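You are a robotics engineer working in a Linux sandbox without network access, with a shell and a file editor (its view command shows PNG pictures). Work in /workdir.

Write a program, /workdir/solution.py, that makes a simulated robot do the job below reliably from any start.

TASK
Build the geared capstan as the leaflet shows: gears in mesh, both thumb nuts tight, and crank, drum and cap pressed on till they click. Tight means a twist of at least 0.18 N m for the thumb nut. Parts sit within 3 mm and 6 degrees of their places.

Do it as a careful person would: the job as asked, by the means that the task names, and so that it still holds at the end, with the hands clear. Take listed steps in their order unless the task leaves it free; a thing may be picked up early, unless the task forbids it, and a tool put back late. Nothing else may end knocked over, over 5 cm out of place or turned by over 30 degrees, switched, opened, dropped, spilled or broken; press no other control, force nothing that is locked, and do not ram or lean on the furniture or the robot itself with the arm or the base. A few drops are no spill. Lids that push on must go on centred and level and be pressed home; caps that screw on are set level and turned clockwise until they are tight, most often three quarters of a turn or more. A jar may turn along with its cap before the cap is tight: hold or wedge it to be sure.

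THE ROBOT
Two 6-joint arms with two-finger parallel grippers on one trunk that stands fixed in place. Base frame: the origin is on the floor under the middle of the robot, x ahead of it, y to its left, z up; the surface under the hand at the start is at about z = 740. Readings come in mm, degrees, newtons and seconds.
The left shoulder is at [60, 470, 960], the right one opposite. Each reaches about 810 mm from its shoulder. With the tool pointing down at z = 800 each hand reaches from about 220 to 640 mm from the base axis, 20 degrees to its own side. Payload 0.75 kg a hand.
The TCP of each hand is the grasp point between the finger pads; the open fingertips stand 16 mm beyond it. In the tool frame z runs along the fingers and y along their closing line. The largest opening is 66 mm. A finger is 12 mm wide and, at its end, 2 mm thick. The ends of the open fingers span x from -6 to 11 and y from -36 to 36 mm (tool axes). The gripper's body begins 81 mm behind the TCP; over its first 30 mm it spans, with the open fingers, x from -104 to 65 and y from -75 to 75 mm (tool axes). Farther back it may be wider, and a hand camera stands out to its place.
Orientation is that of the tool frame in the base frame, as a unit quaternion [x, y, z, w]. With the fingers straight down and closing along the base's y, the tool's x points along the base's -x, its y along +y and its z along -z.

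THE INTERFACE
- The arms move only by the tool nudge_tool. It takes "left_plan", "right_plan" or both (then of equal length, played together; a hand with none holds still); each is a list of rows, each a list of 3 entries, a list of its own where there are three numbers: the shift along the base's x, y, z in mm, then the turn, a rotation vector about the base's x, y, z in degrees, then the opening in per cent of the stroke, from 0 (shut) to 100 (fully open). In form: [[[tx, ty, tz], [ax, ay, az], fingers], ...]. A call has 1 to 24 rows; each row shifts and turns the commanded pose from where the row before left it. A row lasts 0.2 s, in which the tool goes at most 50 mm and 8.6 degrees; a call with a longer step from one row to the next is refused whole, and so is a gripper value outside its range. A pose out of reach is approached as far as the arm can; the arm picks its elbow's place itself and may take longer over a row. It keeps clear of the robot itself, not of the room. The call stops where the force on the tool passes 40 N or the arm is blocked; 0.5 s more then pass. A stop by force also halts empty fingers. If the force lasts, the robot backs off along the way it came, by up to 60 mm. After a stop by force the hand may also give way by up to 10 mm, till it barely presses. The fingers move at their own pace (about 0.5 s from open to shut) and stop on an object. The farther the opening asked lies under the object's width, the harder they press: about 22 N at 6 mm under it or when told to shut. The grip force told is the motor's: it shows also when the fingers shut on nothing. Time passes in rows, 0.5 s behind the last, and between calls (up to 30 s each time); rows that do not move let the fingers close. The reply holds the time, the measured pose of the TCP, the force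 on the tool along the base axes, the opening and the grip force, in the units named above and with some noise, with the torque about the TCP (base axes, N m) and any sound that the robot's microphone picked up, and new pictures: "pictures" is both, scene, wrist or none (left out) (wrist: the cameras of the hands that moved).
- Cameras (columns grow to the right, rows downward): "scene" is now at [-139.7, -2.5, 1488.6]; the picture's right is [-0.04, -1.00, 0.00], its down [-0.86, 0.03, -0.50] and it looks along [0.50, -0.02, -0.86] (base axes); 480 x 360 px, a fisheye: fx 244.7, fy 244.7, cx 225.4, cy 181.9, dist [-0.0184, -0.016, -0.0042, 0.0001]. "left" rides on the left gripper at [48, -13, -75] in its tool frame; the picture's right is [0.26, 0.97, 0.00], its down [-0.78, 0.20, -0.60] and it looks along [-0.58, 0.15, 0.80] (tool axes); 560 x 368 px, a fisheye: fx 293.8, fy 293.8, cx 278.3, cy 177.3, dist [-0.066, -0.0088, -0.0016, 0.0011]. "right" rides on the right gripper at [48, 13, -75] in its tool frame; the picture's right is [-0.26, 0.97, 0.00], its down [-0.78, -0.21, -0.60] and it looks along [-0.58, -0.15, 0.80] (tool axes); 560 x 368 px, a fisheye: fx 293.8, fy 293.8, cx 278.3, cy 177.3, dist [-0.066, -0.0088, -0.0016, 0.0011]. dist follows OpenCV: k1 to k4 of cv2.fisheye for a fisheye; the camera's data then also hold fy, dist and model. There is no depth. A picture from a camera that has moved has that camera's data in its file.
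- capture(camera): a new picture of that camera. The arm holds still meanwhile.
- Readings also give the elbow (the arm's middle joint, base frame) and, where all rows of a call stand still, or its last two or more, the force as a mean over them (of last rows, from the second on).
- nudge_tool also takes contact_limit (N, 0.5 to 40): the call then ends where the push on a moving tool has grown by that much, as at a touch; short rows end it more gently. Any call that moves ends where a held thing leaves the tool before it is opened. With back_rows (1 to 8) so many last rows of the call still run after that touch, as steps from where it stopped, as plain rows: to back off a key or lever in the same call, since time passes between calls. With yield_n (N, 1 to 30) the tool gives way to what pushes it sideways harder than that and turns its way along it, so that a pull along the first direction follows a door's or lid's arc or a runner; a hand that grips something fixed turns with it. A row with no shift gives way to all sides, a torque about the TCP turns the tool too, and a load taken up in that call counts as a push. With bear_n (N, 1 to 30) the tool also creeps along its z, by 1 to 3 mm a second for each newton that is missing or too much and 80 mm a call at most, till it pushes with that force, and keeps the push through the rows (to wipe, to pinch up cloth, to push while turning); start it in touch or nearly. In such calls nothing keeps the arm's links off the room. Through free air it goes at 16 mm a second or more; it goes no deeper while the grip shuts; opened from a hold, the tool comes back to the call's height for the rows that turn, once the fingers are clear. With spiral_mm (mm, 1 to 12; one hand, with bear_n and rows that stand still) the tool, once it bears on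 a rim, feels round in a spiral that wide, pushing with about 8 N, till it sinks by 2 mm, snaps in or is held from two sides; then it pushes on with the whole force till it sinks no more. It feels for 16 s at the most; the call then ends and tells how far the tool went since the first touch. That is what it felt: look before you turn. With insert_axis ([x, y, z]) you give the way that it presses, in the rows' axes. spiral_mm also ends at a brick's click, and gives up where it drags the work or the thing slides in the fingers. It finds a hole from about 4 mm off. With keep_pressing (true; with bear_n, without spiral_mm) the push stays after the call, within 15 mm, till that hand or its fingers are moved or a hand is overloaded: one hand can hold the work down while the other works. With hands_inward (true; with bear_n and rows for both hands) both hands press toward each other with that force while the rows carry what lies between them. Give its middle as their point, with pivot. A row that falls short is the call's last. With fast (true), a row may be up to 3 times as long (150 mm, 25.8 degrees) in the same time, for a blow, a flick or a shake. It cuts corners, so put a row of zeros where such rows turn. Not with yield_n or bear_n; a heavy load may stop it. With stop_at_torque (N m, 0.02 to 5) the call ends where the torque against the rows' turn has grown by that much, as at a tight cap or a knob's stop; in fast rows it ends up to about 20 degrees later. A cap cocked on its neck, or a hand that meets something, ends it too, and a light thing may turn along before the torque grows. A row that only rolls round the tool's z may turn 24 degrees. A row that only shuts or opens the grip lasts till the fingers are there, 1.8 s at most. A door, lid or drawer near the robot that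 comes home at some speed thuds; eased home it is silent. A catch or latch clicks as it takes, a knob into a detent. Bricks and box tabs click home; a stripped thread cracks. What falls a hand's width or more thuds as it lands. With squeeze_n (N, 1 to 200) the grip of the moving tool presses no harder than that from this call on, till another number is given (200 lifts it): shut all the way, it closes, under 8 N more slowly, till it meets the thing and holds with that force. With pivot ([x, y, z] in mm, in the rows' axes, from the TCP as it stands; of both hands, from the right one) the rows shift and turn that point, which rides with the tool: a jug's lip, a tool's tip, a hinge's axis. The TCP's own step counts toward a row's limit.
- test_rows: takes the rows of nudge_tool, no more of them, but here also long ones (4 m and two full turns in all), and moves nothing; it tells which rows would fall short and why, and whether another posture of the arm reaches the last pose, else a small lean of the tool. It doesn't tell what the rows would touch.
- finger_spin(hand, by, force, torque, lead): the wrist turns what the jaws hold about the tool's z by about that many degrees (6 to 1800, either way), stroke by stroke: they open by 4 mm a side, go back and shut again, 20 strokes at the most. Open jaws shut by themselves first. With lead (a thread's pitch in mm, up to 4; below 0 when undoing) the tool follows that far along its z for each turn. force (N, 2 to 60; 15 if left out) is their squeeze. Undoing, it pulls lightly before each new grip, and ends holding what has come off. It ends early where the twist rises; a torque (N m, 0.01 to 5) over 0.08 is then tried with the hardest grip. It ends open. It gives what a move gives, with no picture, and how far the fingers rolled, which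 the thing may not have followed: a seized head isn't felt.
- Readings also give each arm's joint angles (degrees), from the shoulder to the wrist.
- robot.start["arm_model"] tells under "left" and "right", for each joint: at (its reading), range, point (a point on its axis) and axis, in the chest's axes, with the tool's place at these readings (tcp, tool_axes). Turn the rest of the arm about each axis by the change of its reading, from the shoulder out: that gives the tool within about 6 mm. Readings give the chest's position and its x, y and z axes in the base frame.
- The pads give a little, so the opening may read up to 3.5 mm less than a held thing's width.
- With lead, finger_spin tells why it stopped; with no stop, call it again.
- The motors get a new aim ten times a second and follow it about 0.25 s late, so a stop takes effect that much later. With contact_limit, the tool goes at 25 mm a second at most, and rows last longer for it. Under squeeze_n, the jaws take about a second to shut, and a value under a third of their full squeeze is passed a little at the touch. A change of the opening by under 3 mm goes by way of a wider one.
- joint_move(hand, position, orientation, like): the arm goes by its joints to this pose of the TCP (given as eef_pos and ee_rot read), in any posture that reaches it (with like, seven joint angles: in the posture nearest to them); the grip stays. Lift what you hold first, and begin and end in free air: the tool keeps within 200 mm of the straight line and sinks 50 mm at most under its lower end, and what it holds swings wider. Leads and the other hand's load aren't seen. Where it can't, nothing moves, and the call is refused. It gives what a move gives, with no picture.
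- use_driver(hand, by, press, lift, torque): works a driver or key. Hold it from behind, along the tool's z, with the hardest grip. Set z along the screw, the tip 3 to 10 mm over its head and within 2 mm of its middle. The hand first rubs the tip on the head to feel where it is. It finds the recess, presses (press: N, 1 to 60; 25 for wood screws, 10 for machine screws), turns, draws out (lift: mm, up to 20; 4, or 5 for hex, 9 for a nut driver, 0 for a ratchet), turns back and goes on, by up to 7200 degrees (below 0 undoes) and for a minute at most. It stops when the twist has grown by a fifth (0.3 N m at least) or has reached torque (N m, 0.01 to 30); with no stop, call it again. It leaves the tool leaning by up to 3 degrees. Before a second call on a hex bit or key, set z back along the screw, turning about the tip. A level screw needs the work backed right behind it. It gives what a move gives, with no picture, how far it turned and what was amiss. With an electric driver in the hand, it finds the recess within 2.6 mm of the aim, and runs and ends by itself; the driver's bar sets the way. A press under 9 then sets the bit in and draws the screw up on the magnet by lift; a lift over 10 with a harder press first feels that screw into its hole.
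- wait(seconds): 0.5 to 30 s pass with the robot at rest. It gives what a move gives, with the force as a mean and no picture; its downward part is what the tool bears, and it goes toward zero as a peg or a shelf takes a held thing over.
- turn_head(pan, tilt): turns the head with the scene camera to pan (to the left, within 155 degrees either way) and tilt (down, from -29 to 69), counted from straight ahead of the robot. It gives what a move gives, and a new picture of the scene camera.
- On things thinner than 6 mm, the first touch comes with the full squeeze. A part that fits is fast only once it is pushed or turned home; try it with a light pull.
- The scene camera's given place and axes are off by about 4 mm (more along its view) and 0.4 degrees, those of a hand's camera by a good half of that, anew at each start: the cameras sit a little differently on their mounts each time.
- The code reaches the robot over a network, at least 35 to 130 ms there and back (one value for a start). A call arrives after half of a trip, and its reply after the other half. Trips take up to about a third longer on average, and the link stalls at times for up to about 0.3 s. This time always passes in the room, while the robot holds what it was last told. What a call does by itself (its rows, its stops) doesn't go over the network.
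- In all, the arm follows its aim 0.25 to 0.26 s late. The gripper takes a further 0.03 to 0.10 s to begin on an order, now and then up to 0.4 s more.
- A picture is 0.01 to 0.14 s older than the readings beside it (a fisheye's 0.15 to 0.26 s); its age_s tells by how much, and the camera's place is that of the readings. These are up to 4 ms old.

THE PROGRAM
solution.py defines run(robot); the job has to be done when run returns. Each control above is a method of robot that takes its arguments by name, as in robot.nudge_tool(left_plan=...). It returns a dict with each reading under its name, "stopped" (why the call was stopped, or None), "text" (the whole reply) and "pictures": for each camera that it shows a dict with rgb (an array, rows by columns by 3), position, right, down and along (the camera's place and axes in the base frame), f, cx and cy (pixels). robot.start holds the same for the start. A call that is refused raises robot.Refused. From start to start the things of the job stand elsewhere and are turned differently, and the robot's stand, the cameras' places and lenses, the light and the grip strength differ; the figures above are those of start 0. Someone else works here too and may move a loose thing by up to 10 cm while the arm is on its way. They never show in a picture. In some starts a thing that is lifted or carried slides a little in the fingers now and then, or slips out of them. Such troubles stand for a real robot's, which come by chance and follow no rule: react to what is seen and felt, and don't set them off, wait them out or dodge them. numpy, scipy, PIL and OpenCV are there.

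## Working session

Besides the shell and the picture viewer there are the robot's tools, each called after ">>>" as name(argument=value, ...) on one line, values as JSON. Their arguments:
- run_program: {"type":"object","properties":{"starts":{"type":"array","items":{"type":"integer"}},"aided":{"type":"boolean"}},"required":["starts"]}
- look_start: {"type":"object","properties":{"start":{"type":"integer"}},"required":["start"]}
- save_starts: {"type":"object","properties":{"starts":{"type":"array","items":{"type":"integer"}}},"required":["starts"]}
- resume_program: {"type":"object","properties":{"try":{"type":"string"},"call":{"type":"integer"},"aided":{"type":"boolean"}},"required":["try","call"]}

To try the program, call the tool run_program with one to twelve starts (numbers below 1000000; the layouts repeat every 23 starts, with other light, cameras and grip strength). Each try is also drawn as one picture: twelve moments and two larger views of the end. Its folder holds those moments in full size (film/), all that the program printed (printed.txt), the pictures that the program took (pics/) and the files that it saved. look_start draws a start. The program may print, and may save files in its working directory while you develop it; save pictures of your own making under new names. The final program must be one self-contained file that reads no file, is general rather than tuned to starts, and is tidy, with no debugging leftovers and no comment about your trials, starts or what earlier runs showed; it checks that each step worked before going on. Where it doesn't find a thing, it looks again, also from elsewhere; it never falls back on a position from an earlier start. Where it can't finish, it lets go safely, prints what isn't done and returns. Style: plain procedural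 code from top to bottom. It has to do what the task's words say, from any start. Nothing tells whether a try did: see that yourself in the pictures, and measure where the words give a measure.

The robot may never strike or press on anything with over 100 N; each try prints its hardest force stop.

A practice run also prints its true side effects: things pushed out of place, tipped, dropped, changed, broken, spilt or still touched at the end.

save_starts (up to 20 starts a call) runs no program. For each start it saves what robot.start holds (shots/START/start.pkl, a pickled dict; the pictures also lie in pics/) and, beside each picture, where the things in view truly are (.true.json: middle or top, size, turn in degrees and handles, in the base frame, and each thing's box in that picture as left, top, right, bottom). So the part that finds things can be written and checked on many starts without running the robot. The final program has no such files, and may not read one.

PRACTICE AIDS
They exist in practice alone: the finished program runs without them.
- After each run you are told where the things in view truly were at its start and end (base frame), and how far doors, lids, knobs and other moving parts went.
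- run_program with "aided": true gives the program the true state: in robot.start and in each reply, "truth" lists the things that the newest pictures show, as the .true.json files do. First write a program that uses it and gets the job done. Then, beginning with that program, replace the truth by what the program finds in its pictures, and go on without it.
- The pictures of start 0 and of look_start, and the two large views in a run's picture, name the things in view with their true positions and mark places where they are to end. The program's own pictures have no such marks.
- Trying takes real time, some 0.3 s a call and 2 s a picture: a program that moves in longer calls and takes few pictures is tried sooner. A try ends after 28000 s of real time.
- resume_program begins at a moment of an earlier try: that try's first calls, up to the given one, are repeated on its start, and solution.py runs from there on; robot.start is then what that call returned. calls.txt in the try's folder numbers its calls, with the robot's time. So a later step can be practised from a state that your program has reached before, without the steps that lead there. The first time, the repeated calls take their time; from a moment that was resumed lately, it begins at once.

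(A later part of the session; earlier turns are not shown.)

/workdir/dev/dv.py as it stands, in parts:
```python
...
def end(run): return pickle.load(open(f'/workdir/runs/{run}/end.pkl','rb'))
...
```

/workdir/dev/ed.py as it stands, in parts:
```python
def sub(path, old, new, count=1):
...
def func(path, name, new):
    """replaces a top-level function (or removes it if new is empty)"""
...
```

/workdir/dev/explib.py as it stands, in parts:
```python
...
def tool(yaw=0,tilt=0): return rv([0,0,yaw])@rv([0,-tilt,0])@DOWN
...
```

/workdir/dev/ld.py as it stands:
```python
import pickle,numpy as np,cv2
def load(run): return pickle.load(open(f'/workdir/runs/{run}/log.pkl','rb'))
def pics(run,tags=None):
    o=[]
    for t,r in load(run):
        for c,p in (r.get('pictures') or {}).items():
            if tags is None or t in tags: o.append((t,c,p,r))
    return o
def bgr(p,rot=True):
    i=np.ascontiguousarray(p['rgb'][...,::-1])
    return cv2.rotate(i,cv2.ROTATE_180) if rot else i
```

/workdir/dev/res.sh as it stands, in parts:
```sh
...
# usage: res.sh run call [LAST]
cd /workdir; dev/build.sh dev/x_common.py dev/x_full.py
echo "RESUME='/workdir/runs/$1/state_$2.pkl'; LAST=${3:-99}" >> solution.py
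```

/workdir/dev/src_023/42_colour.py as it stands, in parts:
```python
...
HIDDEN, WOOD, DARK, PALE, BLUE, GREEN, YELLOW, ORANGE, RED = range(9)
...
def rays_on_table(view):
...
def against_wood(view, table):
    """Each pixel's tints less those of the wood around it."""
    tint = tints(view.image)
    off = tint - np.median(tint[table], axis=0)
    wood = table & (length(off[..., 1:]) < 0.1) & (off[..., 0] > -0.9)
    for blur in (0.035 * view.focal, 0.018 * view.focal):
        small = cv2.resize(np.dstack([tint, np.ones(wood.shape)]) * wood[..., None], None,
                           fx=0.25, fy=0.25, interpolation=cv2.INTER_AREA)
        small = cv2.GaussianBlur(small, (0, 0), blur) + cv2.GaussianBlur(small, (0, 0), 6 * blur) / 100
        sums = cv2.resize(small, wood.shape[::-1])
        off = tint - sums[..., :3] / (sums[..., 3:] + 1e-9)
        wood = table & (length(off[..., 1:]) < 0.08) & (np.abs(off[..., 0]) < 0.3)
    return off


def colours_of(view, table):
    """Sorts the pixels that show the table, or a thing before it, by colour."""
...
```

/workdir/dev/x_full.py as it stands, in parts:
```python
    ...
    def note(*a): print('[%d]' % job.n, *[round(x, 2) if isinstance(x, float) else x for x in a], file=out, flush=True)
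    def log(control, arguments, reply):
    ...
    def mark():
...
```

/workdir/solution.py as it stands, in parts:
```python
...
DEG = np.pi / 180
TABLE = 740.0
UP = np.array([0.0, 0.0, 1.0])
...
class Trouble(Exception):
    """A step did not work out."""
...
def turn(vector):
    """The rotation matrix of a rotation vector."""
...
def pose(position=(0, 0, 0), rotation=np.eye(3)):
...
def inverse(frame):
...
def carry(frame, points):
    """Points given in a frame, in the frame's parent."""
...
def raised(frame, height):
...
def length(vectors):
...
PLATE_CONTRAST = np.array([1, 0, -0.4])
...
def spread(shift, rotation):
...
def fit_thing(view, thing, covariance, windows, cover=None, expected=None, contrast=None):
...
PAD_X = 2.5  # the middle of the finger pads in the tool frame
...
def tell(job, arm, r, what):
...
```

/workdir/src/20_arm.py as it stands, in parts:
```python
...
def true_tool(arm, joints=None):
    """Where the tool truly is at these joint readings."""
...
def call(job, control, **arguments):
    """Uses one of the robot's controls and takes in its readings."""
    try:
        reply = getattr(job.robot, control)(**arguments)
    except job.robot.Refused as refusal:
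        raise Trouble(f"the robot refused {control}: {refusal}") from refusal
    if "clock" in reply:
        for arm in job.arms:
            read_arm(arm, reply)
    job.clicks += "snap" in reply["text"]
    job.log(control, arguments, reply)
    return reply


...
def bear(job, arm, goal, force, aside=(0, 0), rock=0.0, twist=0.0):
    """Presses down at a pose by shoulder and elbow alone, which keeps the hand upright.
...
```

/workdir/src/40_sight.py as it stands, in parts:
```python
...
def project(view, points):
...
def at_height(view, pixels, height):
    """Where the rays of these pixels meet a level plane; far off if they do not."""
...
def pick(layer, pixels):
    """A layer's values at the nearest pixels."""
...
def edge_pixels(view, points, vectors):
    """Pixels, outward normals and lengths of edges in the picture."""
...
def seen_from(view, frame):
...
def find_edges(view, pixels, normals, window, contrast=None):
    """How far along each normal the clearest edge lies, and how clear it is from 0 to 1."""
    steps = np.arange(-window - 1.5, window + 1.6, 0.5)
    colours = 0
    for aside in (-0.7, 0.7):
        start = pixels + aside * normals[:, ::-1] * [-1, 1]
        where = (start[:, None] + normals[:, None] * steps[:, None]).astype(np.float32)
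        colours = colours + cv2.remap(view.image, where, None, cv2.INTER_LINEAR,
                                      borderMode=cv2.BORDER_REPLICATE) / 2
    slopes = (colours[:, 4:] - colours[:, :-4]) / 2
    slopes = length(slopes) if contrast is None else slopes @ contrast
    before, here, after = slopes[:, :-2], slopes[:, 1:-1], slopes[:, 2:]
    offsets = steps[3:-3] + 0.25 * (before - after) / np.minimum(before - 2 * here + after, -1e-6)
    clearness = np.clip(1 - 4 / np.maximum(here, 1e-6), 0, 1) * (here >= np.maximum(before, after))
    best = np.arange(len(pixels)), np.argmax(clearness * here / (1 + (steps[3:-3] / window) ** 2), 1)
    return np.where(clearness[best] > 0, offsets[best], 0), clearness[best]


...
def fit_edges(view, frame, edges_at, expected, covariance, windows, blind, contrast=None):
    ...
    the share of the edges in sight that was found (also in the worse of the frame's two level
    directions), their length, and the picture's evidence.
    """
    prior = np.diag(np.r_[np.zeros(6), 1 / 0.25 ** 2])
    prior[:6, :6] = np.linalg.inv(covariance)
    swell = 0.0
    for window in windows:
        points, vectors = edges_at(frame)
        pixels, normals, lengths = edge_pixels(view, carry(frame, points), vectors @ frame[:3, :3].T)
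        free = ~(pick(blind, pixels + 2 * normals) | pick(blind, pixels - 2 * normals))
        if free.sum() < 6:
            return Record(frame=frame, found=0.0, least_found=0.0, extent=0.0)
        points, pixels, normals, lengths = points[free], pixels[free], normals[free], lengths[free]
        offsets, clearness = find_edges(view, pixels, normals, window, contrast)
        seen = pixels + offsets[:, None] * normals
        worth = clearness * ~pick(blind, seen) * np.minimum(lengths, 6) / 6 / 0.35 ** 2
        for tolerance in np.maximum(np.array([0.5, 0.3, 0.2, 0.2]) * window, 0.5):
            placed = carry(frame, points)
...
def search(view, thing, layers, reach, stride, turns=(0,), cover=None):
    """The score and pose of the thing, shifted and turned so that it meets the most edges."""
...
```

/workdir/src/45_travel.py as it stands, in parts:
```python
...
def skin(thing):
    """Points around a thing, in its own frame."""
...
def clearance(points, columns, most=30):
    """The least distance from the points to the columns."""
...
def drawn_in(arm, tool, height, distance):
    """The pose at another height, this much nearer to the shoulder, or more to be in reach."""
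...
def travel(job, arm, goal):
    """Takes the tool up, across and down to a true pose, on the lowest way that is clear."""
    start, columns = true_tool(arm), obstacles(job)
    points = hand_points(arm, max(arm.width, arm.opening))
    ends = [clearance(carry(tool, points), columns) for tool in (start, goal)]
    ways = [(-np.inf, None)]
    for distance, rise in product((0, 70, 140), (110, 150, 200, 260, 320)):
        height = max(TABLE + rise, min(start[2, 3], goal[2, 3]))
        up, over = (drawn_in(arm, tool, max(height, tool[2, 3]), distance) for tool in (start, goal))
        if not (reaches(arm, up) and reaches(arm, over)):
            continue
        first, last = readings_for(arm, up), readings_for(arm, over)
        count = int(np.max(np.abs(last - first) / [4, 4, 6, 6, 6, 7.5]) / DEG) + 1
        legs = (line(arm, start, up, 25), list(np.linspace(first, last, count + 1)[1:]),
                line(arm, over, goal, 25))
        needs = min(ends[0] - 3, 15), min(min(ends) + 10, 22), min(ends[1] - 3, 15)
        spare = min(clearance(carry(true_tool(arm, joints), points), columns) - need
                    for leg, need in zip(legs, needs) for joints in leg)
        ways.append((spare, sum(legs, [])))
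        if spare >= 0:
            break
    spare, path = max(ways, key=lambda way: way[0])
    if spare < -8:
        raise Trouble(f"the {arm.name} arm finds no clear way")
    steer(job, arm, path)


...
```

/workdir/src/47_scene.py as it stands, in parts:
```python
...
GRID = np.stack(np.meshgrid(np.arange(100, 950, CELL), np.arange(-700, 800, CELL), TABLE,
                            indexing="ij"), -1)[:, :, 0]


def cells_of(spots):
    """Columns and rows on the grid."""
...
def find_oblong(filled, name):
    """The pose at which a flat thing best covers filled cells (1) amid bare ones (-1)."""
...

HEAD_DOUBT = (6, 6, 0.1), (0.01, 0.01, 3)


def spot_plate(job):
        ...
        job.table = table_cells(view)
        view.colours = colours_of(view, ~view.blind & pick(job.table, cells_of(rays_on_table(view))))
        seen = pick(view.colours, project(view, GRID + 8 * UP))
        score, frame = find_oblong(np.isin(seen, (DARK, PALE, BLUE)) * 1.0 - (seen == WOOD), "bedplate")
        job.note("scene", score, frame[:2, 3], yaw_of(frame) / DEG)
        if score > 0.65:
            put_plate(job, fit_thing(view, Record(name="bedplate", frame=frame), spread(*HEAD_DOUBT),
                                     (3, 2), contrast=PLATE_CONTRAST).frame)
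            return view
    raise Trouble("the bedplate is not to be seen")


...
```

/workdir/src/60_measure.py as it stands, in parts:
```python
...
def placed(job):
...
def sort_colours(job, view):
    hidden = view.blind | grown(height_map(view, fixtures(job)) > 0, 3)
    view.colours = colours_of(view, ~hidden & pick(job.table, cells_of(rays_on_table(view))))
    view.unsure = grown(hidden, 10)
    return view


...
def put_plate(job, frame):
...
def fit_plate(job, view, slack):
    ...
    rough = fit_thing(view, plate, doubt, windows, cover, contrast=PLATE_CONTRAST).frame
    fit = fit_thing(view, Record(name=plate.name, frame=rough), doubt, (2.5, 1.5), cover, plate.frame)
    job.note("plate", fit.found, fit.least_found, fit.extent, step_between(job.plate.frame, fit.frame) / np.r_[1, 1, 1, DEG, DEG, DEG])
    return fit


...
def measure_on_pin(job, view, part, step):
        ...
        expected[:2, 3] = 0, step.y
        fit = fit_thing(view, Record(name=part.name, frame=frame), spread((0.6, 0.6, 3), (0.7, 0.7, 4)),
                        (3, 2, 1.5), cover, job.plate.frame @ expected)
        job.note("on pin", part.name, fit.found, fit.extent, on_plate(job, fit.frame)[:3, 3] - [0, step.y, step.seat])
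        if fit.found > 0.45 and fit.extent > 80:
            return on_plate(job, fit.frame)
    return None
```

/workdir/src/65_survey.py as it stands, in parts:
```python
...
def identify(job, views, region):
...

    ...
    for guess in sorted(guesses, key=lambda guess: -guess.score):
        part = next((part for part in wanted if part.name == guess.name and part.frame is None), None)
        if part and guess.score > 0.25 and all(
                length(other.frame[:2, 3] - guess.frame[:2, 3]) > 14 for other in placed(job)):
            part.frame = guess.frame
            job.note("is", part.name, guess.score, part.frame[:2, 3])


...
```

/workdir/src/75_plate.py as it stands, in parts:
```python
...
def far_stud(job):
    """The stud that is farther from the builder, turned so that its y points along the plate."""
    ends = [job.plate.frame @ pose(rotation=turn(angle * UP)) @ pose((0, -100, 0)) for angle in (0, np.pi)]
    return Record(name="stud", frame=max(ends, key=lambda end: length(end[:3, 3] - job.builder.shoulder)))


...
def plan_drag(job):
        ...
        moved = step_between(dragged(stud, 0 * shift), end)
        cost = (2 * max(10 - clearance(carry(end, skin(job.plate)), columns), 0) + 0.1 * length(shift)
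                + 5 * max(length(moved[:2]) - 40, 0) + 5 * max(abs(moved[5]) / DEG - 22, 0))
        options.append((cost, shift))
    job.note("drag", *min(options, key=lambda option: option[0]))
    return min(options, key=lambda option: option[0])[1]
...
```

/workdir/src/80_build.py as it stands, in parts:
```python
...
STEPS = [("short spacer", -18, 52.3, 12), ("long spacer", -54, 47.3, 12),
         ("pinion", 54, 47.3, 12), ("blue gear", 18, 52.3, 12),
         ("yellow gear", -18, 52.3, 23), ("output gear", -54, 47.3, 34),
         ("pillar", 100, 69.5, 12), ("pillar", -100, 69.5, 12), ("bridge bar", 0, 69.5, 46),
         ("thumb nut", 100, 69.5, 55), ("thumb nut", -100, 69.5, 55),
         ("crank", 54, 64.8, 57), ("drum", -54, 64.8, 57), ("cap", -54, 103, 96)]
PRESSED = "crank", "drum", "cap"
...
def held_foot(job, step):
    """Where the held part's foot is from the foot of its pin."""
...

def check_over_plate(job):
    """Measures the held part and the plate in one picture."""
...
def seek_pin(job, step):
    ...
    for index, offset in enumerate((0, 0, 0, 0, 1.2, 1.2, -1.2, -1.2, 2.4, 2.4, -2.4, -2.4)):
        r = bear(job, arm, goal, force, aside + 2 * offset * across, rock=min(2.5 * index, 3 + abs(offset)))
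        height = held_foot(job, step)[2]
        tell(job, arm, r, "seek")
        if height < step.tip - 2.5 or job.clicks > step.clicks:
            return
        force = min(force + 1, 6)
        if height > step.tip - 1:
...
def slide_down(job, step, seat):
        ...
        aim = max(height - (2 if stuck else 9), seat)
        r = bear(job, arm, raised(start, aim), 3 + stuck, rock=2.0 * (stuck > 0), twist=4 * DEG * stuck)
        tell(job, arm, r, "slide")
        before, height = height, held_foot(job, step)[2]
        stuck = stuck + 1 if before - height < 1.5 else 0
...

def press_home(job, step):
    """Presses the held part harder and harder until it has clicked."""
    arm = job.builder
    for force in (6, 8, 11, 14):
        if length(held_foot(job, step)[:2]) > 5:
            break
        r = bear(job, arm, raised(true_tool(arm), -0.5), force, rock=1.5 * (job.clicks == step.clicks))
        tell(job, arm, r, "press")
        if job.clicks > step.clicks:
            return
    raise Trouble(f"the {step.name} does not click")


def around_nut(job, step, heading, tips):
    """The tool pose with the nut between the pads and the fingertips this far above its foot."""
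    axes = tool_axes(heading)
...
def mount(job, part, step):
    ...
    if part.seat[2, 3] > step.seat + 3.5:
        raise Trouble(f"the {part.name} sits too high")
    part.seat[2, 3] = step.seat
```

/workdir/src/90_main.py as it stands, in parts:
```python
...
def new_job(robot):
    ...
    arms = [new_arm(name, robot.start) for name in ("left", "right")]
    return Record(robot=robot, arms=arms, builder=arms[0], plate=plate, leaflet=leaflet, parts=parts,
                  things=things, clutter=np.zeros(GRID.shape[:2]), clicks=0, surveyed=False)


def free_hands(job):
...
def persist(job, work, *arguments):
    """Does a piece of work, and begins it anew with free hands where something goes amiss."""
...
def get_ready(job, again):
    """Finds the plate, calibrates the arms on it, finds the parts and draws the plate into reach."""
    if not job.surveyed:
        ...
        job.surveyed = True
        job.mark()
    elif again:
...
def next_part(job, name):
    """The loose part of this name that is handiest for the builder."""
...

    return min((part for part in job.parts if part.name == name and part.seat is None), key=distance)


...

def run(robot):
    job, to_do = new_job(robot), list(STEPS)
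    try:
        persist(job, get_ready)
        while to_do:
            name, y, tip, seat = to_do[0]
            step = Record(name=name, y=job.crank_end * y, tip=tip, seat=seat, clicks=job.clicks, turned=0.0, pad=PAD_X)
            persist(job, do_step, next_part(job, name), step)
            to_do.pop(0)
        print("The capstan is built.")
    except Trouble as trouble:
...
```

```bash
cd /workdir/dev; python3 tr.py 029_start143 711 721 cap drum | cut -c1-220; grep -H "pop" ../runs/*/notes.txt | cut -c1-200; grep -l "pop" ../runs/*/printed.txt ../runs/*/calls.txt; tail -12 ../runs/029_start143/notes.txt | cut -c1-200; sed -n 713,722p ../runs/029_start143/calls.txt | cut -c1-250; python3 - <<'E'
from ld import *
for t,r in load('029_start143'):
    if r['n'] in (715,716,717): print(r['n'], r['arguments']); print(r['text'][:900]); print([x for x in r['truth'] if 'cap' in x['name']])
E
```

```text
711 l4 tips [466.3 113.2 847.5] hd -97 tl 0.8 w 20.6 F [ 0 -2  4] ('capstan ', [470, 104, 820], -35, 0) ('drum cap', [469, 104, 856], -172, 1) ('capstan ', [477, 157, 775], -98, 0) 
712 l1 tips [466.7 112.5 845.6] hd -98 tl 0.9 w 20.6 F [-12   9   0] ('capstan ', [470, 104, 820], -35, 0) ('drum cap', [470, 103, 854], -172, 1) ('capstan ', [477, 157, 775], -98, 0) 
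713 l2 tips [464.1 114.5 837.5] hd -97 tl 0.2 w 20.6 F [ 1 -2  4] ('capstan ', [468, 104, 820], -35, 2) ('drum cap', [467, 105, 846], -171, 1) ('capstan ', [477, 157, 775], -98, 0) 
714 l10 tips [464.2 114.6 836. ] hd -97 tl 0.3 w 20.6 F [ 2 -2  7] ('capstan ', [468, 105, 820], -35, 3) ('drum cap', [467, 105, 845], -171, 1) ('capstan ', [477, 157, 775], -98, 0) 
715 l10 tips [466.  114.6 835.1] hd -97 tl 0.3 w 20.6 F [ 3 -3 11] ('capstan ', [469, 105, 820], -35, 1) ('drum cap', [469, 105, 844], -171, 1) ('capstan ', [477, 157, 775], -98, 0) 
716 l1 tips [466.3 114.6 835.4] hd -97 tl 0.3 w 20.6 F [ 5 -5  6] ('capstan ', [470, 105, 820], -35, 1) ('drum cap', [469, 105, 844], -171, 1) ('capstan ', [477, 157, 775], -98, 0) 
717 l2 tips [465.9 114.9 834.8] hd -97 tl 0.4 w 33.7 F [-1  1  4] ('capstan ', [469, 104, 820], -35, 0) ('drum cap', [470, 104, 844], -171, 0) ('capstan ', [477, 157, 775], -98, 0) 
718 l4 tips [466.6 116.2 876.5] hd -96 tl 0.2 w 33.6 F [ 1 -1 -4] ('capstan ', [470, 103, 820], -34, 0) ('drum cap', [470, 103, 844], -170, 0) ('capstan ', [477, 157, 775], -98, 0) 
719 l1 pictwrist tips [466.4 116.1 876.7] hd -96 tl 0.2 w 33.6 F [ 0 -1 -5] ('capstan ', [470, 103, 820], -34, 0) ('drum cap', [470, 103, 844], -170, 0) ('capstan ', [477, 157, 775], -98, 0) 
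720 l20 tips [ 267.5  438.7 1014.7] hd -0 tl 0.2 w 33.6 F [ 7 -1  2] 
721 l1 pictscene tips [ 267.2  438.7 1014.5] hd -0 tl 0.2 w 33.6 F [ 6 -2  3] 
../runs/029_start143/notes.txt:[716] !! ['heard: pop'] None
[698] checkpoint
[700] hover cap 0.3 0.27 [-0.42 -0.9  -0.07]
[706] at grasp cap 0.56 0.51 [ 0.56 -1.8   0.14] [ 0.01  0.52 -0.14  0.33  0.01  0.01]
[707] width 20.6
[710] held cap 0.88 [ 0.19  0.04 -1.06 -0.05  0.33 -0.07]
[710] plate 1.0 0.0 252.93 [ 0.06 -0.16 -0.04 -0.04  0.    0.01]
[713] seek t 1219.2 [ -2.48 -53.12  97.8 ] F [1.4, -2.3, 4.2] M [0.02, 0.08, -0.1] w 20.6  []
[714] press t 1221.8 [ -2.36 -52.93  96.28] F [2.1, -2.2, 6.8] M [-0.07, -0.12, -0.06] w 20.6  []
[715] press t 1224.4 [ -0.57 -52.79  95.43] F [2.8, -2.8, 11.0] M [-0.02, -0.19, -0.16] w 20.6  ['heard: snap']
[716] !! ['heard: pop'] None
[719] plate 0.99 0.81 301.16 [ 0.45  0.31  0.16 -0.05 -0.06 -0.17]
[719] on pin cap 0.8 158.21 [0.25 0.16 1.69]
713 1219.2 s nudge_tool
714 1221.8 s nudge_tool
715 1224.4 s nudge_tool
716 1225.1 s nudge_tool
717 1226.1 s nudge_tool
718 1227.5 s nudge_tool
719 1228.2 s nudge_tool
720 1233.0 s nudge_tool
721 1233.8 s nudge_tool
715 {'left_plan': [[[-1.8486186562889202, 1.593355420564805, -4.522284965575977], [0.4987670546759068, 0.5775768900191266, -0.015045541937624803], 0.0], [[1.459164764472746, -1.2270248842686016, 0.04282975986131987], [-0.3519301910910261, -0.4174380596976062, 0.03075542586937005], 0.0], [[1.2077939216005689, -1.014633189025318, 0.04918273290616071], [-0.29125056106070046, -0.34546359526049253, 0.025452590504799262], 0.0], [[0.3732553442220592, -0.31337587791927035, 0.01771414856955289], [-0.0900012336625671, -0.10675395661287451, 0.007865270841014745], 0.0], [[-2.066685178917396, 1.736236187795086, -0.08316726103248584], [0.4983713215812557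, 0.5911375686321874, -0.04355301882113543], 0.0], [[-0.9735288513779778, 0.8187977634181038, -0.02655938030454763], [0.2348106642330379, 0.2785180429387858, -0.02052026839404798], 0.0], [[1.459164764472746, -1.2270248842686016, 0.04282975986131987], [-0.3519301910910261, -0.4174380596976062, 0.03075542586937005], 0.0], [[1.2077939216005689, -1.014633189025318, 0.04918273290616071], [-0.29125056106070046, -0.34546359526049253, 0.025452590504799262], 0.0], [[0.3732553442220592, -0.31337587791927035, 0.01771414856955289], [-0.0900012336625671, -0.10675395661287451, 0.007865270841014745], 0.0], [[-2.066685178917396, 1.736236187795086, -0.08316726103248584], [0.4983713215812557, 0.5911375686321874, -0.04355301882113543], 0.0]]}
clock: 1224.4
left_eef_pos: [466.9, 99.4, 855.1]
left_ee_rot: [0.742, 0.67, -0.023, 0.028]
left_wrist_force: [2.8, -2.8, 11.0]
left_moment: [-0.02, -0.19, -0.16]
left_width: 20.6
left_grip_force: 32.5
left_joint angles: [41.3, 44.0, 0.0, 61.4, 3.1, 71.8, -55.5]
left_elbow: [249.1, 303.9, 1134.0]
right_eef_pos: [266.0, -450.4, 1031.1]
right_ee_rot: [-0.043, 0.999, -0.01, -0.017]
right_wrist_force: [1.2, 0.1, -0.5]
right_moment: [-0.04, 0.01, -0.05]
right_width: 45.2
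right_grip_force: 0.0
right_joint angles: [6.5, -27.4, 0.0, 121.8, -1.1, 87.6, 1.5]
right_elbow: [-25.0, -479.9, 1254.0]
left joints allow a turn about the tool's z of: [120.0, -230.0]
chest position: [0.2, -0.2, 959.9]
chest axes: [[1.0, 0.0, 0.0001], [0.0, 1.0, 0.0001], [-0.0001, -0.0001, 1.0]]
head pan, tilt: [8.0, 55.1]
heard: snap
[{'name': 'capstan drum', 'centre': [469.0, 105.0, 820.0], 'size': [38.0, 38.0, 46.0], 'yaw': -35.0, 'tilt': 1, 'foot_top_z': [796.0, 844.0]}, {'name': 'drum cap', 'centre': [469.0, 105.0, 844.0], 'size': [22.0, 22.0, 16.0], 'yaw': -171.0, 'tilt': 1, 'foot_top_z': [836.0, 852.0]}, {'name': 'capstan bedplate', 'centre': [477.0, 157.0, 775.0], 'size': [240.0, 84.0, 70.0], 'yaw': -98.0, 'tilt': 0, 'foot_top_z': [740.0, 810.0]}]
716 {'left_plan': [[[4.515988815182311, -3.677389423403042, 11.70372620356568], [-1.275123821827059, -1.5469478268066523, 0.022148656767784984], 0.0]]}
clock: 1225.1
left_eef_pos: [467.2, 99.4, 855.4]
left_ee_rot: [0.741, 0.67, -0.023, 0.028]
left_wrist_force: [5.2, -4.6, 5.5]
left_moment: [0.09, 0.1, -0.1]
left_width: 20.6
left_grip_force: 33.0
left_joint angles: [41.2, 44.0, 0.0, 61.4, 3.1, 71.7, -55.4]
left_elbow: [249.1, 303.9, 1134.0]
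right_eef_pos: [266.0, -450.4, 1031.1]
right_ee_rot: [-0.043, 0.999, -0.01, -0.017]
right_wrist_force: [0.4, 0.6, -0.1]
right_moment: [-0.02, 0.01, -0.07]
right_width: 45.2
right_grip_force: 0.1
right_joint angles: [6.5, -27.4, 0.0, 121.8, -1.1, 87.6, 1.5]
right_elbow: [-25.0, -479.9, 1254.0]
left joints allow a turn about the tool's z of: [120.0, -230.0]
chest position: [0.2, -0.1, 959.9]
chest axes: [[1.0, 0.0, 0.0001], [0.0, 1.0, 0.0], [-0.0001, 0.0, 1.0]]
head pan, tilt: [8.0, 55.1]
heard: pop
[{'name': 'capstan drum', 'centre': [470.0, 105.0, 820.0], 'size': [38.0, 38.0, 46.0], 'yaw': -35.0, 'tilt': 1, 'foot_top_z': [796.0, 844.0]}, {'name': 'drum cap', 'centre': [469.0, 105.0, 844.0], 'size': [22.0, 22.0, 16.0], 'yaw': -171.0, 'tilt': 1, 'foot_top_z': [836.0, 852.0]}, {'name': 'capstan bedplate', 'centre': [477.0, 157.0, 775.0], 'size': [240.0, 84.0, 70.0], 'yaw': -98.0, 'tilt': 0, 'foot_top_z': [740.0, 810.0]}]
717 {'left_plan': [[[0.0, 0.0, 0.0], [0.0, 0.0, 0.0], 50.90909090909091], [[0.0, 0.0, 0.0], [0.0, 0.0, 0.0], 50.90909090909091]]}
clock: 1226.1
left_eef_pos: [466.9, 99.8, 854.8]
left_ee_rot: [0.741, 0.671, -0.024, 0.028]
left_wrist_force: [-0.7, 0.6, 3.5]
left_mean force: [1.85, -1.9, 4.04]
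left_moment: [-0.02, -0.21, -0.09]
left_width: 33.7
left_grip_force: 0.0
left_joint angles: [41.2, 44.0, 0.0, 61.5, 3.2, 71.7, -55.4]
left_elbow: [249.0, 305.0, 1134.0]
right_eef_pos: [266.0, -450.4, 1031.1]
right_ee_rot: [-0.043, 0.999, -0.01, -0.017]
right_wrist_force: [0.1, 0.2, -0.2]
right_mean force: [0.52, 0.48, -0.05]
right_moment: [-0.01, -0.02, -0.04]
right_width: 45.2
right_grip_force: 0.1
right_joint angles: [6.5, -27.4, 0.0, 121.8, -1.1, 87.6, 1.5]
right_elbow: [-25.0, -479.9, 1254.0]
left joints allow a turn about the tool's z of: [120.0, -230.0]
chest position: [0.3, -0.1, 959.9]
chest axes: [[1.0, 0.0, 0.0], [0.0, 1.0, 0.0], [0.0, 0.0, 1.0]]
head pan, tilt: [8.0, 55.1]
heard: snap
[{'name': 'capstan drum', 'centre': [469.0, 104.0, 820.0], 'size': [38.0, 38.0, 46.0], 'yaw': -35.0, 'tilt': 0, 'foot_top_z': [797.0, 843.0]}, {'name': 'drum cap', 'centre': [470.0, 104.0, 844.0], 'size': [22.0, 22.0, 16.0], 'yaw': -171.0, 'tilt': 0, 'foot_top_z': [836.0, 852.0]}, {'name': 'capstan bedplate', 'centre': [477.0, 157.0, 775.0], 'size': [240.0, 84.0, 70.0], 'yaw': -98.0, 'tilt': 0, 'foot_top_z': [740.0, 810.0]}]
```

```bash
cd /workdir/dev; python3 tr.py 029_start148 319 326 thumb | cut -c1-200; echo; python3 tr.py 029_start147 327 333 "bridge bar" | cut -c1-200; echo;  python3 tr.py 029_start147 518 542 thumb | cut -c1-200; sed -n '/^\[521\]/,/^\[560\]/p' ../runs/029_start147/notes.txt | cut -c1-150 | head -40
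```

```text
319 r3 tips [ 252.  -216.9  742.7] hd 170 tl 4.0 w 45.8 F [0 0 4] ('thumb nu', [255, -214, 747], 95, 0) 
320 r1 pictwrist tips [ 251.9 -217.   742.5] hd 170 tl 4.0 w 45.8 F [0 1 4] ('thumb nu', [255, -214, 747], 95, 0) 
321 r2 tips [ 251.5 -216.6  742.5] hd 170 tl 4.3 w 24.1 F [-1  0  4] ('thumb nu', [255, -214, 747], 95, 0) 
322 r4 tips [ 251.9 -217.3  773.1] hd 170 tl 4.2 w 24.1 F [ 0  1 -6] ('thumb nu', [256, -215, 778], 96, 0) 
323 r24 tips [ 260.6 -191.4  833.2] hd 146 tl 3.7 w 0.0 F [ 4  8 -2] ('thumb nu', [267, -205, 747], 165, 0) stopped in row 9 (right hand):
324 r2 tips [ 260.4 -191.9  833.2] hd 146 tl 3.8 w 45.1 F [ 4  5 -3] ('thumb nu', [267, -205, 747], 165, 0) 
325 r8 tips [ 259.1 -193.8  896. ] hd 146 tl 3.6 w 45.1 F [ 1  0 -4] ('thumb nu', [267, -205, 747], 165, 0) 
326 r24 tips [ 286.5 -405.3 1000.6] hd 26 tl 0.5 w 45.1 F [7 3 2] ('thumb nu', [267, -205, 747], 165, 0) 

327 l1 pictwrist tips [271.1 171.4 741.8] hd -91 tl 0.0 w 50.4 F [0 0 3] ('bridge b', [271, 171, 744], -91, 0) 
328 l2 tips [271.  171.6 741.5] hd -91 tl 0.0 w 29.4 F [-1  0  3] ('bridge b', [271, 171, 744], -91, 0) 
329 l4 tips [269.9 172.9 770.5] hd -91 tl 0.3 w 29.4 F [ 0  1 -8] ('bridge b', [271, 172, 773], -91, 0) 
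330 l11 tips [335.9 138.  833.4] hd -95 tl 0.9 w 0.0 F [ 8 -8 -3] ('bridge b', [273, 171, 744], -90, 0) stopped in row 8 (left hand): 
331 l2 tips [334.8 138.8 834.1] hd -94 tl 0.8 w 44.8 F [ 6 -7 -2] ('bridge b', [273, 171, 744], -90, 0) 
332 l8 tips [334.2 140.1 896.7] hd -94 tl 0.7 w 44.8 F [ 0  0 -6] ('bridge b', [273, 171, 744], -90, 0) 
333 l13 tips [388.8 116.7 881.4] hd -14 tl 0.4 w 65.8 F [-9 10  0] ('bridge b', [273, 171, 744], -90, 0) 

518 l1 tips [289.9 -21.9 742.3] hd -20 tl 0.5 w 45.8 F [  8 -14  -6] ('thumb nu', [293, -22, 747], -137, 0) 
519 l1 pictwrist tips [289.8 -21.9 742.4] hd -20 tl 0.5 w 45.8 F [ 4 -8 -4] ('thumb nu', [293, -22, 747], -137, 0) 
520 l2 tips [289.5 -21.  742.5] hd -20 tl 0.2 w 24.8 F [ 2 -4  0] ('thumb nu', [292, -22, 748], -137, 1) 
521 l4 tips [289.8 -21.7 771.8] hd -20 tl 0.2 w 0.0 F [ 0  0 -6] ('thumb nu', [293, -22, 747], -130, 0) 
522 l2 tips [289.8 -22.7 773.6] hd -20 tl 0.4 w 45.1 F [ 2 -3 -5] ('thumb nu', [293, -22, 747], -130, 0) 
523 l8 tips [289.  -21.4 831. ] hd -20 tl 0.2 w 45.1 F [ 0  1 -6] ('thumb nu', [293, -22, 747], -130, 0) 
524 l7 tips [390.6 117.8 878.4] hd -14 tl 0.3 w 66.1 F [ 10 -11   0] ('thumb nu', [293, -22, 747], -130, 0) ('thumb nu', [443, 217, 802], -109, 0) 
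525 l1 pictwrist tips [390.2 117.7 878.4] hd -14 tl 0.3 w 66.1 F [  9 -10  -1] ('thumb nu', [293, -22, 747], -130, 0) ('thumb nu', [443, 217, 802], -109, 0) 
526 l16 tips [350.2 124.  899.3] hd -114 tl 0.6 w 66.1 F [ 7 -8 -2] ('thumb nu', [293, -22, 747], -130, 0) ('thumb nu', [443, 217, 802], -109, 0) 
527 l1 pictwrist tips [350.1 124.1 899.3] hd -114 tl 0.6 w 66.1 F [ 7 -8 -1] ('thumb nu', [293, -22, 747], -130, 0) ('thumb nu', [443, 217, 802], -109, 0) 
528 l5 tips [293.3  62.7 898.4] hd -124 tl 0.4 w 66.1 F [-7 11 -1] ('thumb nu', [293, -22, 747], -130, 0) ('thumb nu', [443, 217, 802], -109, 0) 
529 l1 pictwrist tips [293.3  62.6 898.5] hd -124 tl 0.4 w 66.1 F [-6 10 -2] ('thumb nu', [293, -22, 747], -130, 0) ('thumb nu', [443, 217, 802], -109, 0) 
530 l9 tips [260.8 119.7 900.2] hd -76 tl 0.3 w 66.1 F [  6 -10  -2] ('thumb nu', [293, -22, 747], -130, 0) ('thumb nu', [443, 217, 802], -109, 0) 
531 l1 pictwrist tips [260.7 119.8 900.1] hd -76 tl 0.3 w 66.1 F [ 6 -9 -1] ('thumb nu', [293, -22, 747], -130, 0) ('thumb nu', [443, 217, 802], -109, 0) 
532 l9 tips [179.1  98.3 900.6] hd -38 tl 0.1 w 66.1 F [  2 -10  -1] ('thumb nu', [293, -22, 747], -130, 0) 
533 l1 pictwrist tips [179.   98.4 900.6] hd -38 tl 0.1 w 66.1 F [ 4 -9 -2] ('thumb nu', [293, -22, 747], -130, 0) 
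534 l12 tips [291.  -19.5 785.7] hd -20 tl 0.3 w 45.8 F [ 0 -1  3] ('thumb nu', [291, -23, 747], -130, 0) 
535 l1 pictwrist tips [291.4 -19.2 785. ] hd -20 tl 0.3 w 45.8 F [ 0 -2  4] ('thumb nu', [240, -71, 747], -130, 0) 
536 l8 tips [290.9 -18.3 845.3] hd -19 tl 0.3 w 45.8 F [ 0  0 -6] ('thumb nu', [240, -71, 747], -130, 0) 
537 l7 tips [390.2 119.9 879.7] hd -14 tl 0.3 w 66.1 F [10 -9 -1] ('thumb nu', [443, 217, 802], -109, 0) 
538 l1 pictwrist tips [390.1 120.  879.9] hd -14 tl 0.3 w 66.1 F [ 10 -11  -1] ('thumb nu', [443, 217, 802], -109, 0) 
539 l15 tips [348.5 121.4 899.9] hd -114 tl 0.3 w 66.1 F [ 8 -9 -1] ('thumb nu', [240, -71, 747], -130, 0) ('thumb nu', [443, 217, 802], -109, 0) 
540 l1 pictwrist tips [348.4 121.5 899.9] hd -114 tl 0.3 w 66.1 F [ 7 -9 -2] ('thumb nu', [240, -71, 747], -130, 0) ('thumb nu', [443, 217, 802], -109, 0) 
541 l5 tips [293.6  62.6 899.6] hd -124 tl 0.2 w 66.1 F [-6 10 -1] ('thumb nu', [240, -71, 747], -130, 0) ('thumb nu', [443, 217, 802], -109, 0) 
542 l1 pictwrist tips [293.7  62.5 899.7] hd -124 tl 0.2 w 66.1 F [-7  9 -2] ('thumb nu', [240, -71, 747], -130, 0) ('thumb nu', [443, 217, 802], -109, 0) 
[521] SETBACK the thumb nut has slipped out of the fingers
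[525] plate 1.0 0.95 391.34 [-0.42  1.01 -0.5   0.07  0.03 -0.04]
[525] views 136 [('left', array([260., 118., 916.])), ('left', array([348., 122., 916.])), ('left', array([295.,  60., 916.])), ('left', array([181., 
[533] is crank 0.66 [ 413.82 -100.92]
[533] is thumb nut 0.46 [290.71 -20.09]
[535] hover thumb nut 0.02 0.0 [-17.91  -3.92   0.02]
[535] SETBACK the thumb nut is not where it was
[538] plate 0.99 0.92 401.68 [-0.07  0.02 -0.4   0.02  0.03 -0.04]
[538] views 138 [('left', array([260., 118., 916.])), ('left', array([348., 122., 916.])), ('left', array([295.,  60., 916.])), ('left', array([181., 
[546] is thumb nut 0.63 [238.66 -68.84]
[546] is crank 0.54 [ 413.26 -100.65]
[549] hover thumb nut 0.97 0.22 [ 0.08 -0.63 -0.33]
[552] at grasp thumb nut 0.79 0.45 [ 0.35 -0.14 -1.17] [-0.19 -0.99  0.23 -0.21 -0.08 -0.21]
[553] width 24.5
[557] held thumb nut 0.85 [-0.11 -0.08  0.04  0.01  4.35 -0.3 ]
[557] plate 0.98 0.92 254.32 [-0.03 -0.16 -0.87 -0.01  0.08  0.04]
[560] seek t 935.5 [ -0.16 -99.5   66.22] F [3.1, -4.9, 2.6] M [0.09, -0.01, -0.08] w 24.5  []
```

```bash
cd /workdir/dev; grep -h -o "heard: [^']*" ../runs/*/notes.txt | sort | uniq -c; python3 - <<'E'
from ld import *
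for t,r in load('029_start143'):
    if r['n'] in (716,): print({k:(v if not isinstance(v,(list,dict,str)) else str(v)[:40]) for k,v in r.items()})
E
cat dv.py ld.py mont.py; awk 'length > 100 && !/job\.note|tell\(/ {print FILENAME": "FNR": "length}' ../src/*.py; python3 -m pyflakes --version; python3 -m pycodestyle --version
```

```text
      1 heard: pop
     50 heard: snap
{'stopped': None, 'text': 'clock: 1225.1\nleft_eef_pos: [467.2, 99.4', 'clock': 1225.1, 'left_eef_pos': '[467.2, 99.4, 855.4]', 'left_ee_rot': '[0.741, 0.67, -0.023, 0.028]', 'left_wrist_force': '[5.2, -4.6, 5.5]', 'left_moment': '[0.09, 0.1, -0.1]', 'left_width': 20.6, 'left_grip_force': 33.0, 'left_joint angles': '[41.2, 44.0, 0.0, 61.4, 3.1, 71.7, -55.4', 'left_elbow': '[249.1, 303.9, 1134.0]', 'right_eef_pos': '[266.0, -450.4, 1031.1]', 'right_ee_rot': '[-0.043, 0.999, -0.01, -0.017]', 'right_wrist_force': '[0.4, 0.6, -0.1]', 'right_moment': '[-0.02, 0.01, -0.07]', 'right_width': 45.2, 'right_grip_force': 0.1, 'right_joint angles': '[6.5, -27.4, 0.0, 121.8, -1.1, 87.6, 1.5', 'right_elbow': '[-25.0, -479.9, 1254.0]', "left joints allow a turn about the tool's z of": '[120.0, -230.0]', 'chest position': '[0.2, -0.1, 959.9]', 'chest axes': '[[1.0, 0.0, 0.0001], [0.0, 1.0, 0.0], [-', 'head pan, tilt': '[8.0, 55.1]', 'heard': 'pop', 'truth': "[{'name': 'drive pinion', 'centre': [484", 'pictures': '{}', 'control': 'nudge_tool', 'arguments': "{'left_plan': [[[4.515988815182311, -3.6", 'n': 716, 'arms': "[{'error': array([-1.57960114e-03, -6.69", 'things': None}
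from show import *; from ld import *
import pickle,time
np.set_printoptions(precision=2,suppress=True,linewidth=170)
ST=pickle.load(open('/workdir/shots/8/start.pkl','rb'))
KIND={'drive pinion':'pinion','double gear':'blue gear','output gear':'output gear','short spacer':'short spacer','long spacer':'long spacer','bridge pillar':'pillar','bridge bar':'bridge bar','thumb nut':'thumb nut','hand crank':'crank','capstan drum':'drum','drum cap':'cap','capstan bedplate':'bedplate'}
def end(run): return pickle.load(open(f'/workdir/runs/{run}/end.pkl','rb'))
def views(run,test=lambda t:True,final=True):
    E=end(run) if final else None; out=[]
    for t,c,p,r in pics(run):
        if c=='scene' or not test(t): continue
        arm=new_arm(c,ST); a=(E['arms'] if final else r['arms'])[c=='right']; arm.error=a['error']; arm.mount=a['mount']; read_arm(arm,r)
        v=hand_view(arm,p); v.tag=t; v.reply=r; v.rgb=p['rgb']; out.append(v)
    return out
import pickle,numpy as np,cv2
def load(run): return pickle.load(open(f'/workdir/runs/{run}/log.pkl','rb'))
def pics(run,tags=None):
    o=[]
    for t,r in load(run):
        for c,p in (r.get('pictures') or {}).items():
            if tags is None or t in tags: o.append((t,c,p,r))
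    return o
def bgr(p,rot=True):
    i=np.ascontiguousarray(p['rgb'][...,::-1])
    return cv2.rotate(i,cv2.ROTATE_180) if rot else i
import sys,cv2,numpy as np
def mont(imgs,cols,scale=1,out='/workdir/dev/v.png',labels=None):
    ims=[]
    for k,i in enumerate(imgs):
        if isinstance(i,str): i=cv2.imread(i)
        i=cv2.resize(i,None,fx=scale,fy=scale,interpolation=cv2.INTER_CUBIC if scale>1 else cv2.INTER_AREA)
        if labels: cv2.putText(i,str(labels[k]),(4,14),0,0.45,(0,255,255),1,cv2.LINE_AA)
        ims.append(i)
    H=max(i.shape[0] for i in ims); W=max(i.shape[1] for i in ims)
    rows=(len(ims)+cols-1)//cols
    o=np.zeros((rows*H,cols*W,3),np.uint8)
    for k,i in enumerate(ims): o[k//cols*H:k//cols*H+i.shape[0],k%cols*W:k%cols*W+i.shape[1]]=i
    cv2.imwrite(out,o)
../src/40_sight.py: 146: 101
../src/40_sight.py: 170: 101
../src/42_colour.py: 30: 103
../src/45_travel.py: 85: 101
../src/47_scene.py: 64: 101
../src/47_scene.py: 66: 104
../src/47_scene.py: 69: 101
../src/60_measure.py: 133: 102
../src/60_measure.py: 156: 104
../src/65_survey.py: 155: 102
../src/75_plate.py: 28: 107
../src/75_plate.py: 29: 106
../src/75_plate.py: 53: 102
../src/80_build.py: 55: 108
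../src/80_build.py: 73: 104
../src/80_build.py: 87: 103
../src/90_main.py: 10: 101
../src/90_main.py: 41: 101
../src/90_main.py: 61: 101
../src/90_main.py: 86: 119
python3.13: No module named pyflakes
python3.13: No module named pycodestyle
```

```bash
cd /workdir/dev && python3 - <<'E'
from ed import *
sub('20_arm.py','''    job.clicks += "snap" in reply["text"]
''','''    job.sounds += [sound for sound in ("snap", "pop") if sound in reply.get("heard", "")]
''')
sub('80_build.py','''def check_over_plate(job):''','''def clicked(job):
    """Whether this step's part has been heard to click home, and has not popped off since."""
    return job.sounds[-1:] == ["snap"]


def check_over_plate(job):''')
sub('80_build.py','''        r = bear(job, arm, goal, force, aside + 2 * offset * across, rock=min(2.5 * index, 3 + abs(offset)))
''','''        rock = min(2.5 * index, 3 + abs(offset))
        r = bear(job, arm, goal, force, aside + 2 * offset * across, rock)
''')
sub('80_build.py','job.clicks > step.clicks:\n            return\n        force','clicked(job):\n            return\n        force')
sub('80_build.py','''        r = bear(job, arm, raised(start, aim), 3 + stuck, rock=2.0 * (stuck > 0), twist=4 * DEG * stuck)
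''','''        r = bear(job, arm, raised(start, aim), 3 + stuck, rock=2.0 * (stuck > 0),
                 twist=4 * DEG * stuck)
''')
func('80_build.py','press_home','''
def press_home(job, step):
    """Presses the held part harder and harder until it has clicked."""
    arm = job.builder
    for force in (6, 8, 11, 14):
        if length(held_foot(job, step)[:2]) > 5:
            raise Trouble(f"the {step.name} has missed its peg")
        r = bear(job, arm, raised(true_tool(arm), -0.5), force, rock=0 if clicked(job) else 1.5)
        tell(job, arm, r, "press")
        if clicked(job):
            return
    if "snap" not in job.sounds:
        raise Trouble(f"the {step.name} does not click")
    job.sounds.append("snap")  # it has clicked before, and gives no more
''')
sub('80_build.py','''        raise Trouble(f"the {part.name} sits too high")
''','''        raise Trouble(f"the {part.name} sits too high")
    if part.name in PRESSED and not clicked(job):
        raise Trouble(f"the {part.name} has popped off again")
''')
sub('90_main.py','''    return Record(robot=robot, arms=arms, builder=arms[0], plate=plate, leaflet=leaflet, parts=parts,
                  things=things, clutter=np.zeros(GRID.shape[:2]), clicks=0, surveyed=False)
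''','''    return Record(robot=robot, arms=arms, builder=arms[0], plate=plate, leaflet=leaflet,
                  parts=parts, things=things, clutter=np.zeros(GRID.shape[:2]), sounds=[],
                  surveyed=False)
''')
sub('90_main.py','''"""Finds the plate, calibrates the arms on it, finds the parts and draws the plate into reach."""''','''"""Finds the plate, calibrates the arms on it, finds the parts and draws the plate near."""''')
sub('90_main.py','''    return min((part for part in job.parts if part.name == name and part.seat is None), key=distance)
''','''    loose = [part for part in job.parts if part.name == name and part.seat is None]
    return min(loose, key=distance)
''')
sub('90_main.py','''def run(robot):
    job, to_do = new_job(robot), list(STEPS)
    try:
        persist(job, get_ready)
        while to_do:
            name, y, tip, seat = to_do[0]
            step = Record(name=name, y=job.crank_end * y, tip=tip, seat=seat, clicks=job.clicks, turned=0.0, pad=PAD_X)
            persist(job, do_step, next_part(job, name), step)
            to_do.pop(0)
''','''def fit_part(job, name, y, tip, seat):
    step = Record(name=name, y=job.crank_end * y, tip=tip, seat=seat, turned=0.0, pad=PAD_X)
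    job.sounds = []
    persist(job, do_step, next_part(job, name), step)


def run(robot):
    job, to_do = new_job(robot), list(STEPS)
    try:
        persist(job, get_ready)
        while to_do:
            fit_part(job, *to_do[0])
            to_do.pop(0)
''')
sub('40_sight.py','''    best = np.arange(len(pixels)), np.argmax(clearness * here / (1 + (steps[3:-3] / window) ** 2), 1)
''','''    merit = clearness * here / (1 + (steps[3:-3] / window) ** 2)
    best = np.arange(len(pixels)), merit.argmax(axis=1)
''')
sub('40_sight.py','''        pixels, normals, lengths = edge_pixels(view, carry(frame, points), vectors @ frame[:3, :3].T)
''','''        pixels, normals, lengths = edge_pixels(seen_from(view, inverse(frame) @ view.frame),
                                               points, vectors)
''')
sub('42_colour.py','''        small = cv2.GaussianBlur(small, (0, 0), blur) + cv2.GaussianBlur(small, (0, 0), 6 * blur) / 100
        sums = cv2.resize(small, wood.shape[::-1])
''','''        near, far = (cv2.GaussianBlur(small, (0, 0), width) for width in (blur, 6 * blur))
        sums = cv2.resize(near + far / 100, wood.shape[::-1])
''')
sub('45_travel.py','''        up, over = (drawn_in(arm, tool, max(height, tool[2, 3]), distance) for tool in (start, goal))
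''','''        up, over = (drawn_in(arm, end, max(height, end[2, 3]), distance) for end in (start, goal))
''')
sub('47_scene.py','''        view.colours = colours_of(view, ~view.blind & pick(job.table, cells_of(rays_on_table(view))))
        seen = pick(view.colours, project(view, GRID + 8 * UP))
        score, frame = find_oblong(np.isin(seen, (DARK, PALE, BLUE)) * 1.0 - (seen == WOOD), "bedplate")
''','''        view.colours = colours_of(view, ~view.blind & table_pixels(job, view))
        seen = pick(view.colours, project(view, GRID + 8 * UP))
        filled = np.isin(seen, (DARK, PALE, BLUE)) * 1.0 - (seen == WOOD)
        score, frame = find_oblong(filled, "bedplate")
''')
sub('47_scene.py','''            put_plate(job, fit_thing(view, Record(name="bedplate", frame=frame), spread(*HEAD_DOUBT),
                                     (3, 2), contrast=PLATE_CONTRAST).frame)
''','''            fit = fit_thing(view, Record(name="bedplate", frame=frame), spread(*HEAD_DOUBT), (3, 2),
                            contrast=PLATE_CONTRAST)
            put_plate(job, fit.frame)
''')
sub('47_scene.py','''HEAD_DOUBT = (6, 6, 0.1), (0.01, 0.01, 3)

''','''def table_pixels(job, view):
    rows, columns = np.indices(view.blind.shape)
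    return pick(job.table, cells_of(at_height(view, np.stack([columns, rows], -1), TABLE)))

''')
sub('47_scene.py','''                            indexing="ij"), -1)[:, :, 0]
''','''                            indexing="ij"), -1)[:, :, 0]
HEAD_DOUBT = (6, 6, 0.1), (0.01, 0.01, 3)  # in mm and degrees, for a thing seen from the head
''')
func('42_colour.py','rays_on_table','')
sub('60_measure.py','''~hidden & pick(job.table, cells_of(rays_on_table(view))))''','''~hidden & table_pixels(job, view))''')
sub('60_measure.py','''    fit = fit_thing(view, Record(name=plate.name, frame=rough), doubt, (2.5, 1.5), cover, plate.frame)
''','''    fit = fit_thing(view, Record(name=plate.name, frame=rough), doubt, (2.5, 1.5), cover,
                    plate.frame)
''')
sub('60_measure.py','''        fit = fit_thing(view, Record(name=part.name, frame=frame), spread((0.6, 0.6, 3), (0.7, 0.7, 4)),
                        (3, 2, 1.5), cover, job.plate.frame @ expected)
''','''        fit = fit_thing(view, Record(name=part.name, frame=frame),
                        spread((0.6, 0.6, 3), (0.7, 0.7, 4)), (3, 2, 1.5), cover,
                        job.plate.frame @ expected)
''')
sub('65_survey.py','''        part = next((part for part in wanted if part.name == guess.name and part.frame is None), None)
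        if part and guess.score > 0.25 and all(
                length(other.frame[:2, 3] - guess.frame[:2, 3]) > 14 for other in placed(job)):
            part.frame = guess.frame
            job.note("is", part.name, guess.score, part.frame[:2, 3])
''','''        missing = [part for part in wanted if part.name == guess.name and part.frame is None]
        if missing and guess.score > 0.25 and all(
                length(other.frame[:2, 3] - guess.frame[:2, 3]) > 14 for other in placed(job)):
            missing[0].frame = guess.frame
            job.note("is", guess.name, guess.score, guess.frame[:2, 3])
''')
sub('75_plate.py','''    ends = [job.plate.frame @ pose(rotation=turn(angle * UP)) @ pose((0, -100, 0)) for angle in (0, np.pi)]
    return Record(name="stud", frame=max(ends, key=lambda end: length(end[:3, 3] - job.builder.shoulder)))
''','''    ends = job.plate.frame @ pose((0, -100, 0)), job.plate.frame @ pose((0, 100, 0), turn(np.pi * UP))
    far = max(ends, key=lambda end: length(end[:3, 3] - job.builder.shoulder))
    return Record(name="stud", frame=far)
'''.replace('''job.plate.frame @ pose((0, -100, 0)), job.plate.frame @ pose((0, 100, 0), turn(np.pi * UP))''','''job.plate.frame @ [pose((0, -100, 0)), pose((0, 100, 0), turn(np.pi * UP))]'''))
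sub('75_plate.py','''        cost = (2 * max(10 - clearance(carry(end, skin(job.plate)), columns), 0) + 0.1 * length(shift)
                + 5 * max(length(moved[:2]) - 40, 0) + 5 * max(abs(moved[5]) / DEG - 22, 0))
''','''        room = clearance(carry(end, skin(job.plate)), columns)
        cost = (2 * max(10 - room, 0) + 0.1 * length(shift)
                + 5 * max(length(moved[:2]) - 40, 0) + 5 * max(abs(moved[5]) / DEG - 22, 0))
''')
s=open('x_full.py').read()
s=s.replace('''            step = Record(name=name, y=job.crank_end * y, tip=tip, seat=seat, clicks=job.clicks, turned=0.0, pad=PAD_X)
            persist(job, do_step, next_part(job, name), step)
''','''            fit_part(job, name, y, tip, seat)
''')
open('x_full.py','w').write(s)
E
cat > final.py <<'E'
"""builds the stripped solution.py from src/"""
import glob, re, ast, builtins, sys
s = ''.join(open(f).read() for f in sorted(glob.glob('/workdir/src/*.py')))
out = []
for line in s.split('\n'):
    t = line.strip()
    if t.startswith(('job.note(', 'job.log(', 'job.mark(', 'tell(')): continue
    out.append(line)
s = '\n'.join(out)
s = re.sub(r'^( +)r = (bear\(.*,)\n    ', r'\1\2\n', s, flags=re.M)
s = re.sub(r'^( +)r = bear', r'\1bear', s, flags=re.M)
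s = re.sub(r'\n{4,}', '\n\n\n', s).rstrip('\n') + '\n'
open('/workdir/solution.py', 'w').write(s)
tree = ast.parse(s)
for n, l in enumerate(s.split('\n'), 1):
    if len(l) > 100 or l != l.rstrip(): print('long/space', n, l)
    if re.search(r'truth|note\b.*\(|pickle|open\(', l): print('dev?', n, l)
loads = [n.id for n in ast.walk(tree) if isinstance(n, ast.Name) and isinstance(n.ctx, ast.Load)]
top = set()
for n in tree.body:
    if isinstance(n, (ast.FunctionDef, ast.ClassDef)): top.add(n.name)
    elif isinstance(n, ast.Assign): top |= {x.id for t in n.targets for x in ast.walk(t) if isinstance(x, ast.Name)}
    elif isinstance(n, (ast.Import, ast.ImportFrom)): top |= {a.asname or a.name for a in n.names}
print('unused', sorted(top - set(loads) - {'run'}))
for f in tree.body:
    if isinstance(f, ast.FunctionDef):
        st = {n.id for n in ast.walk(f) if isinstance(n, ast.Name) and isinstance(n.ctx, ast.Store)} | {a.arg for a in ast.walk(f) if isinstance(a, ast.arg)} | {n.name for n in ast.walk(f) if isinstance(n, (ast.FunctionDef, ast.ExceptHandler)) and n is not f and n.name}
        ld = {n.id for n in ast.walk(f) if isinstance(n, ast.Name) and isinstance(n.ctx, ast.Load)}
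        if st - ld - {'_'}: print('unused local', f.name, st - ld - {'_'})
        if ld - st - top - set(dir(builtins)): print('UNDEFINED', f.name, ld - st - top - set(dir(builtins)))
        if st & top: print('shadows', f.name, st & top)
print(len(s.split('\n')), 'lines')
E
python3 final.py
```

```text
unused ['cKDTree', 'tilt_of']
shadows outline {'shows'}
shadows fit_edges {'placed'}
unused local check_grip {'job'}
unused local start_nut {'nut', 'arm'}
1997 lines
```

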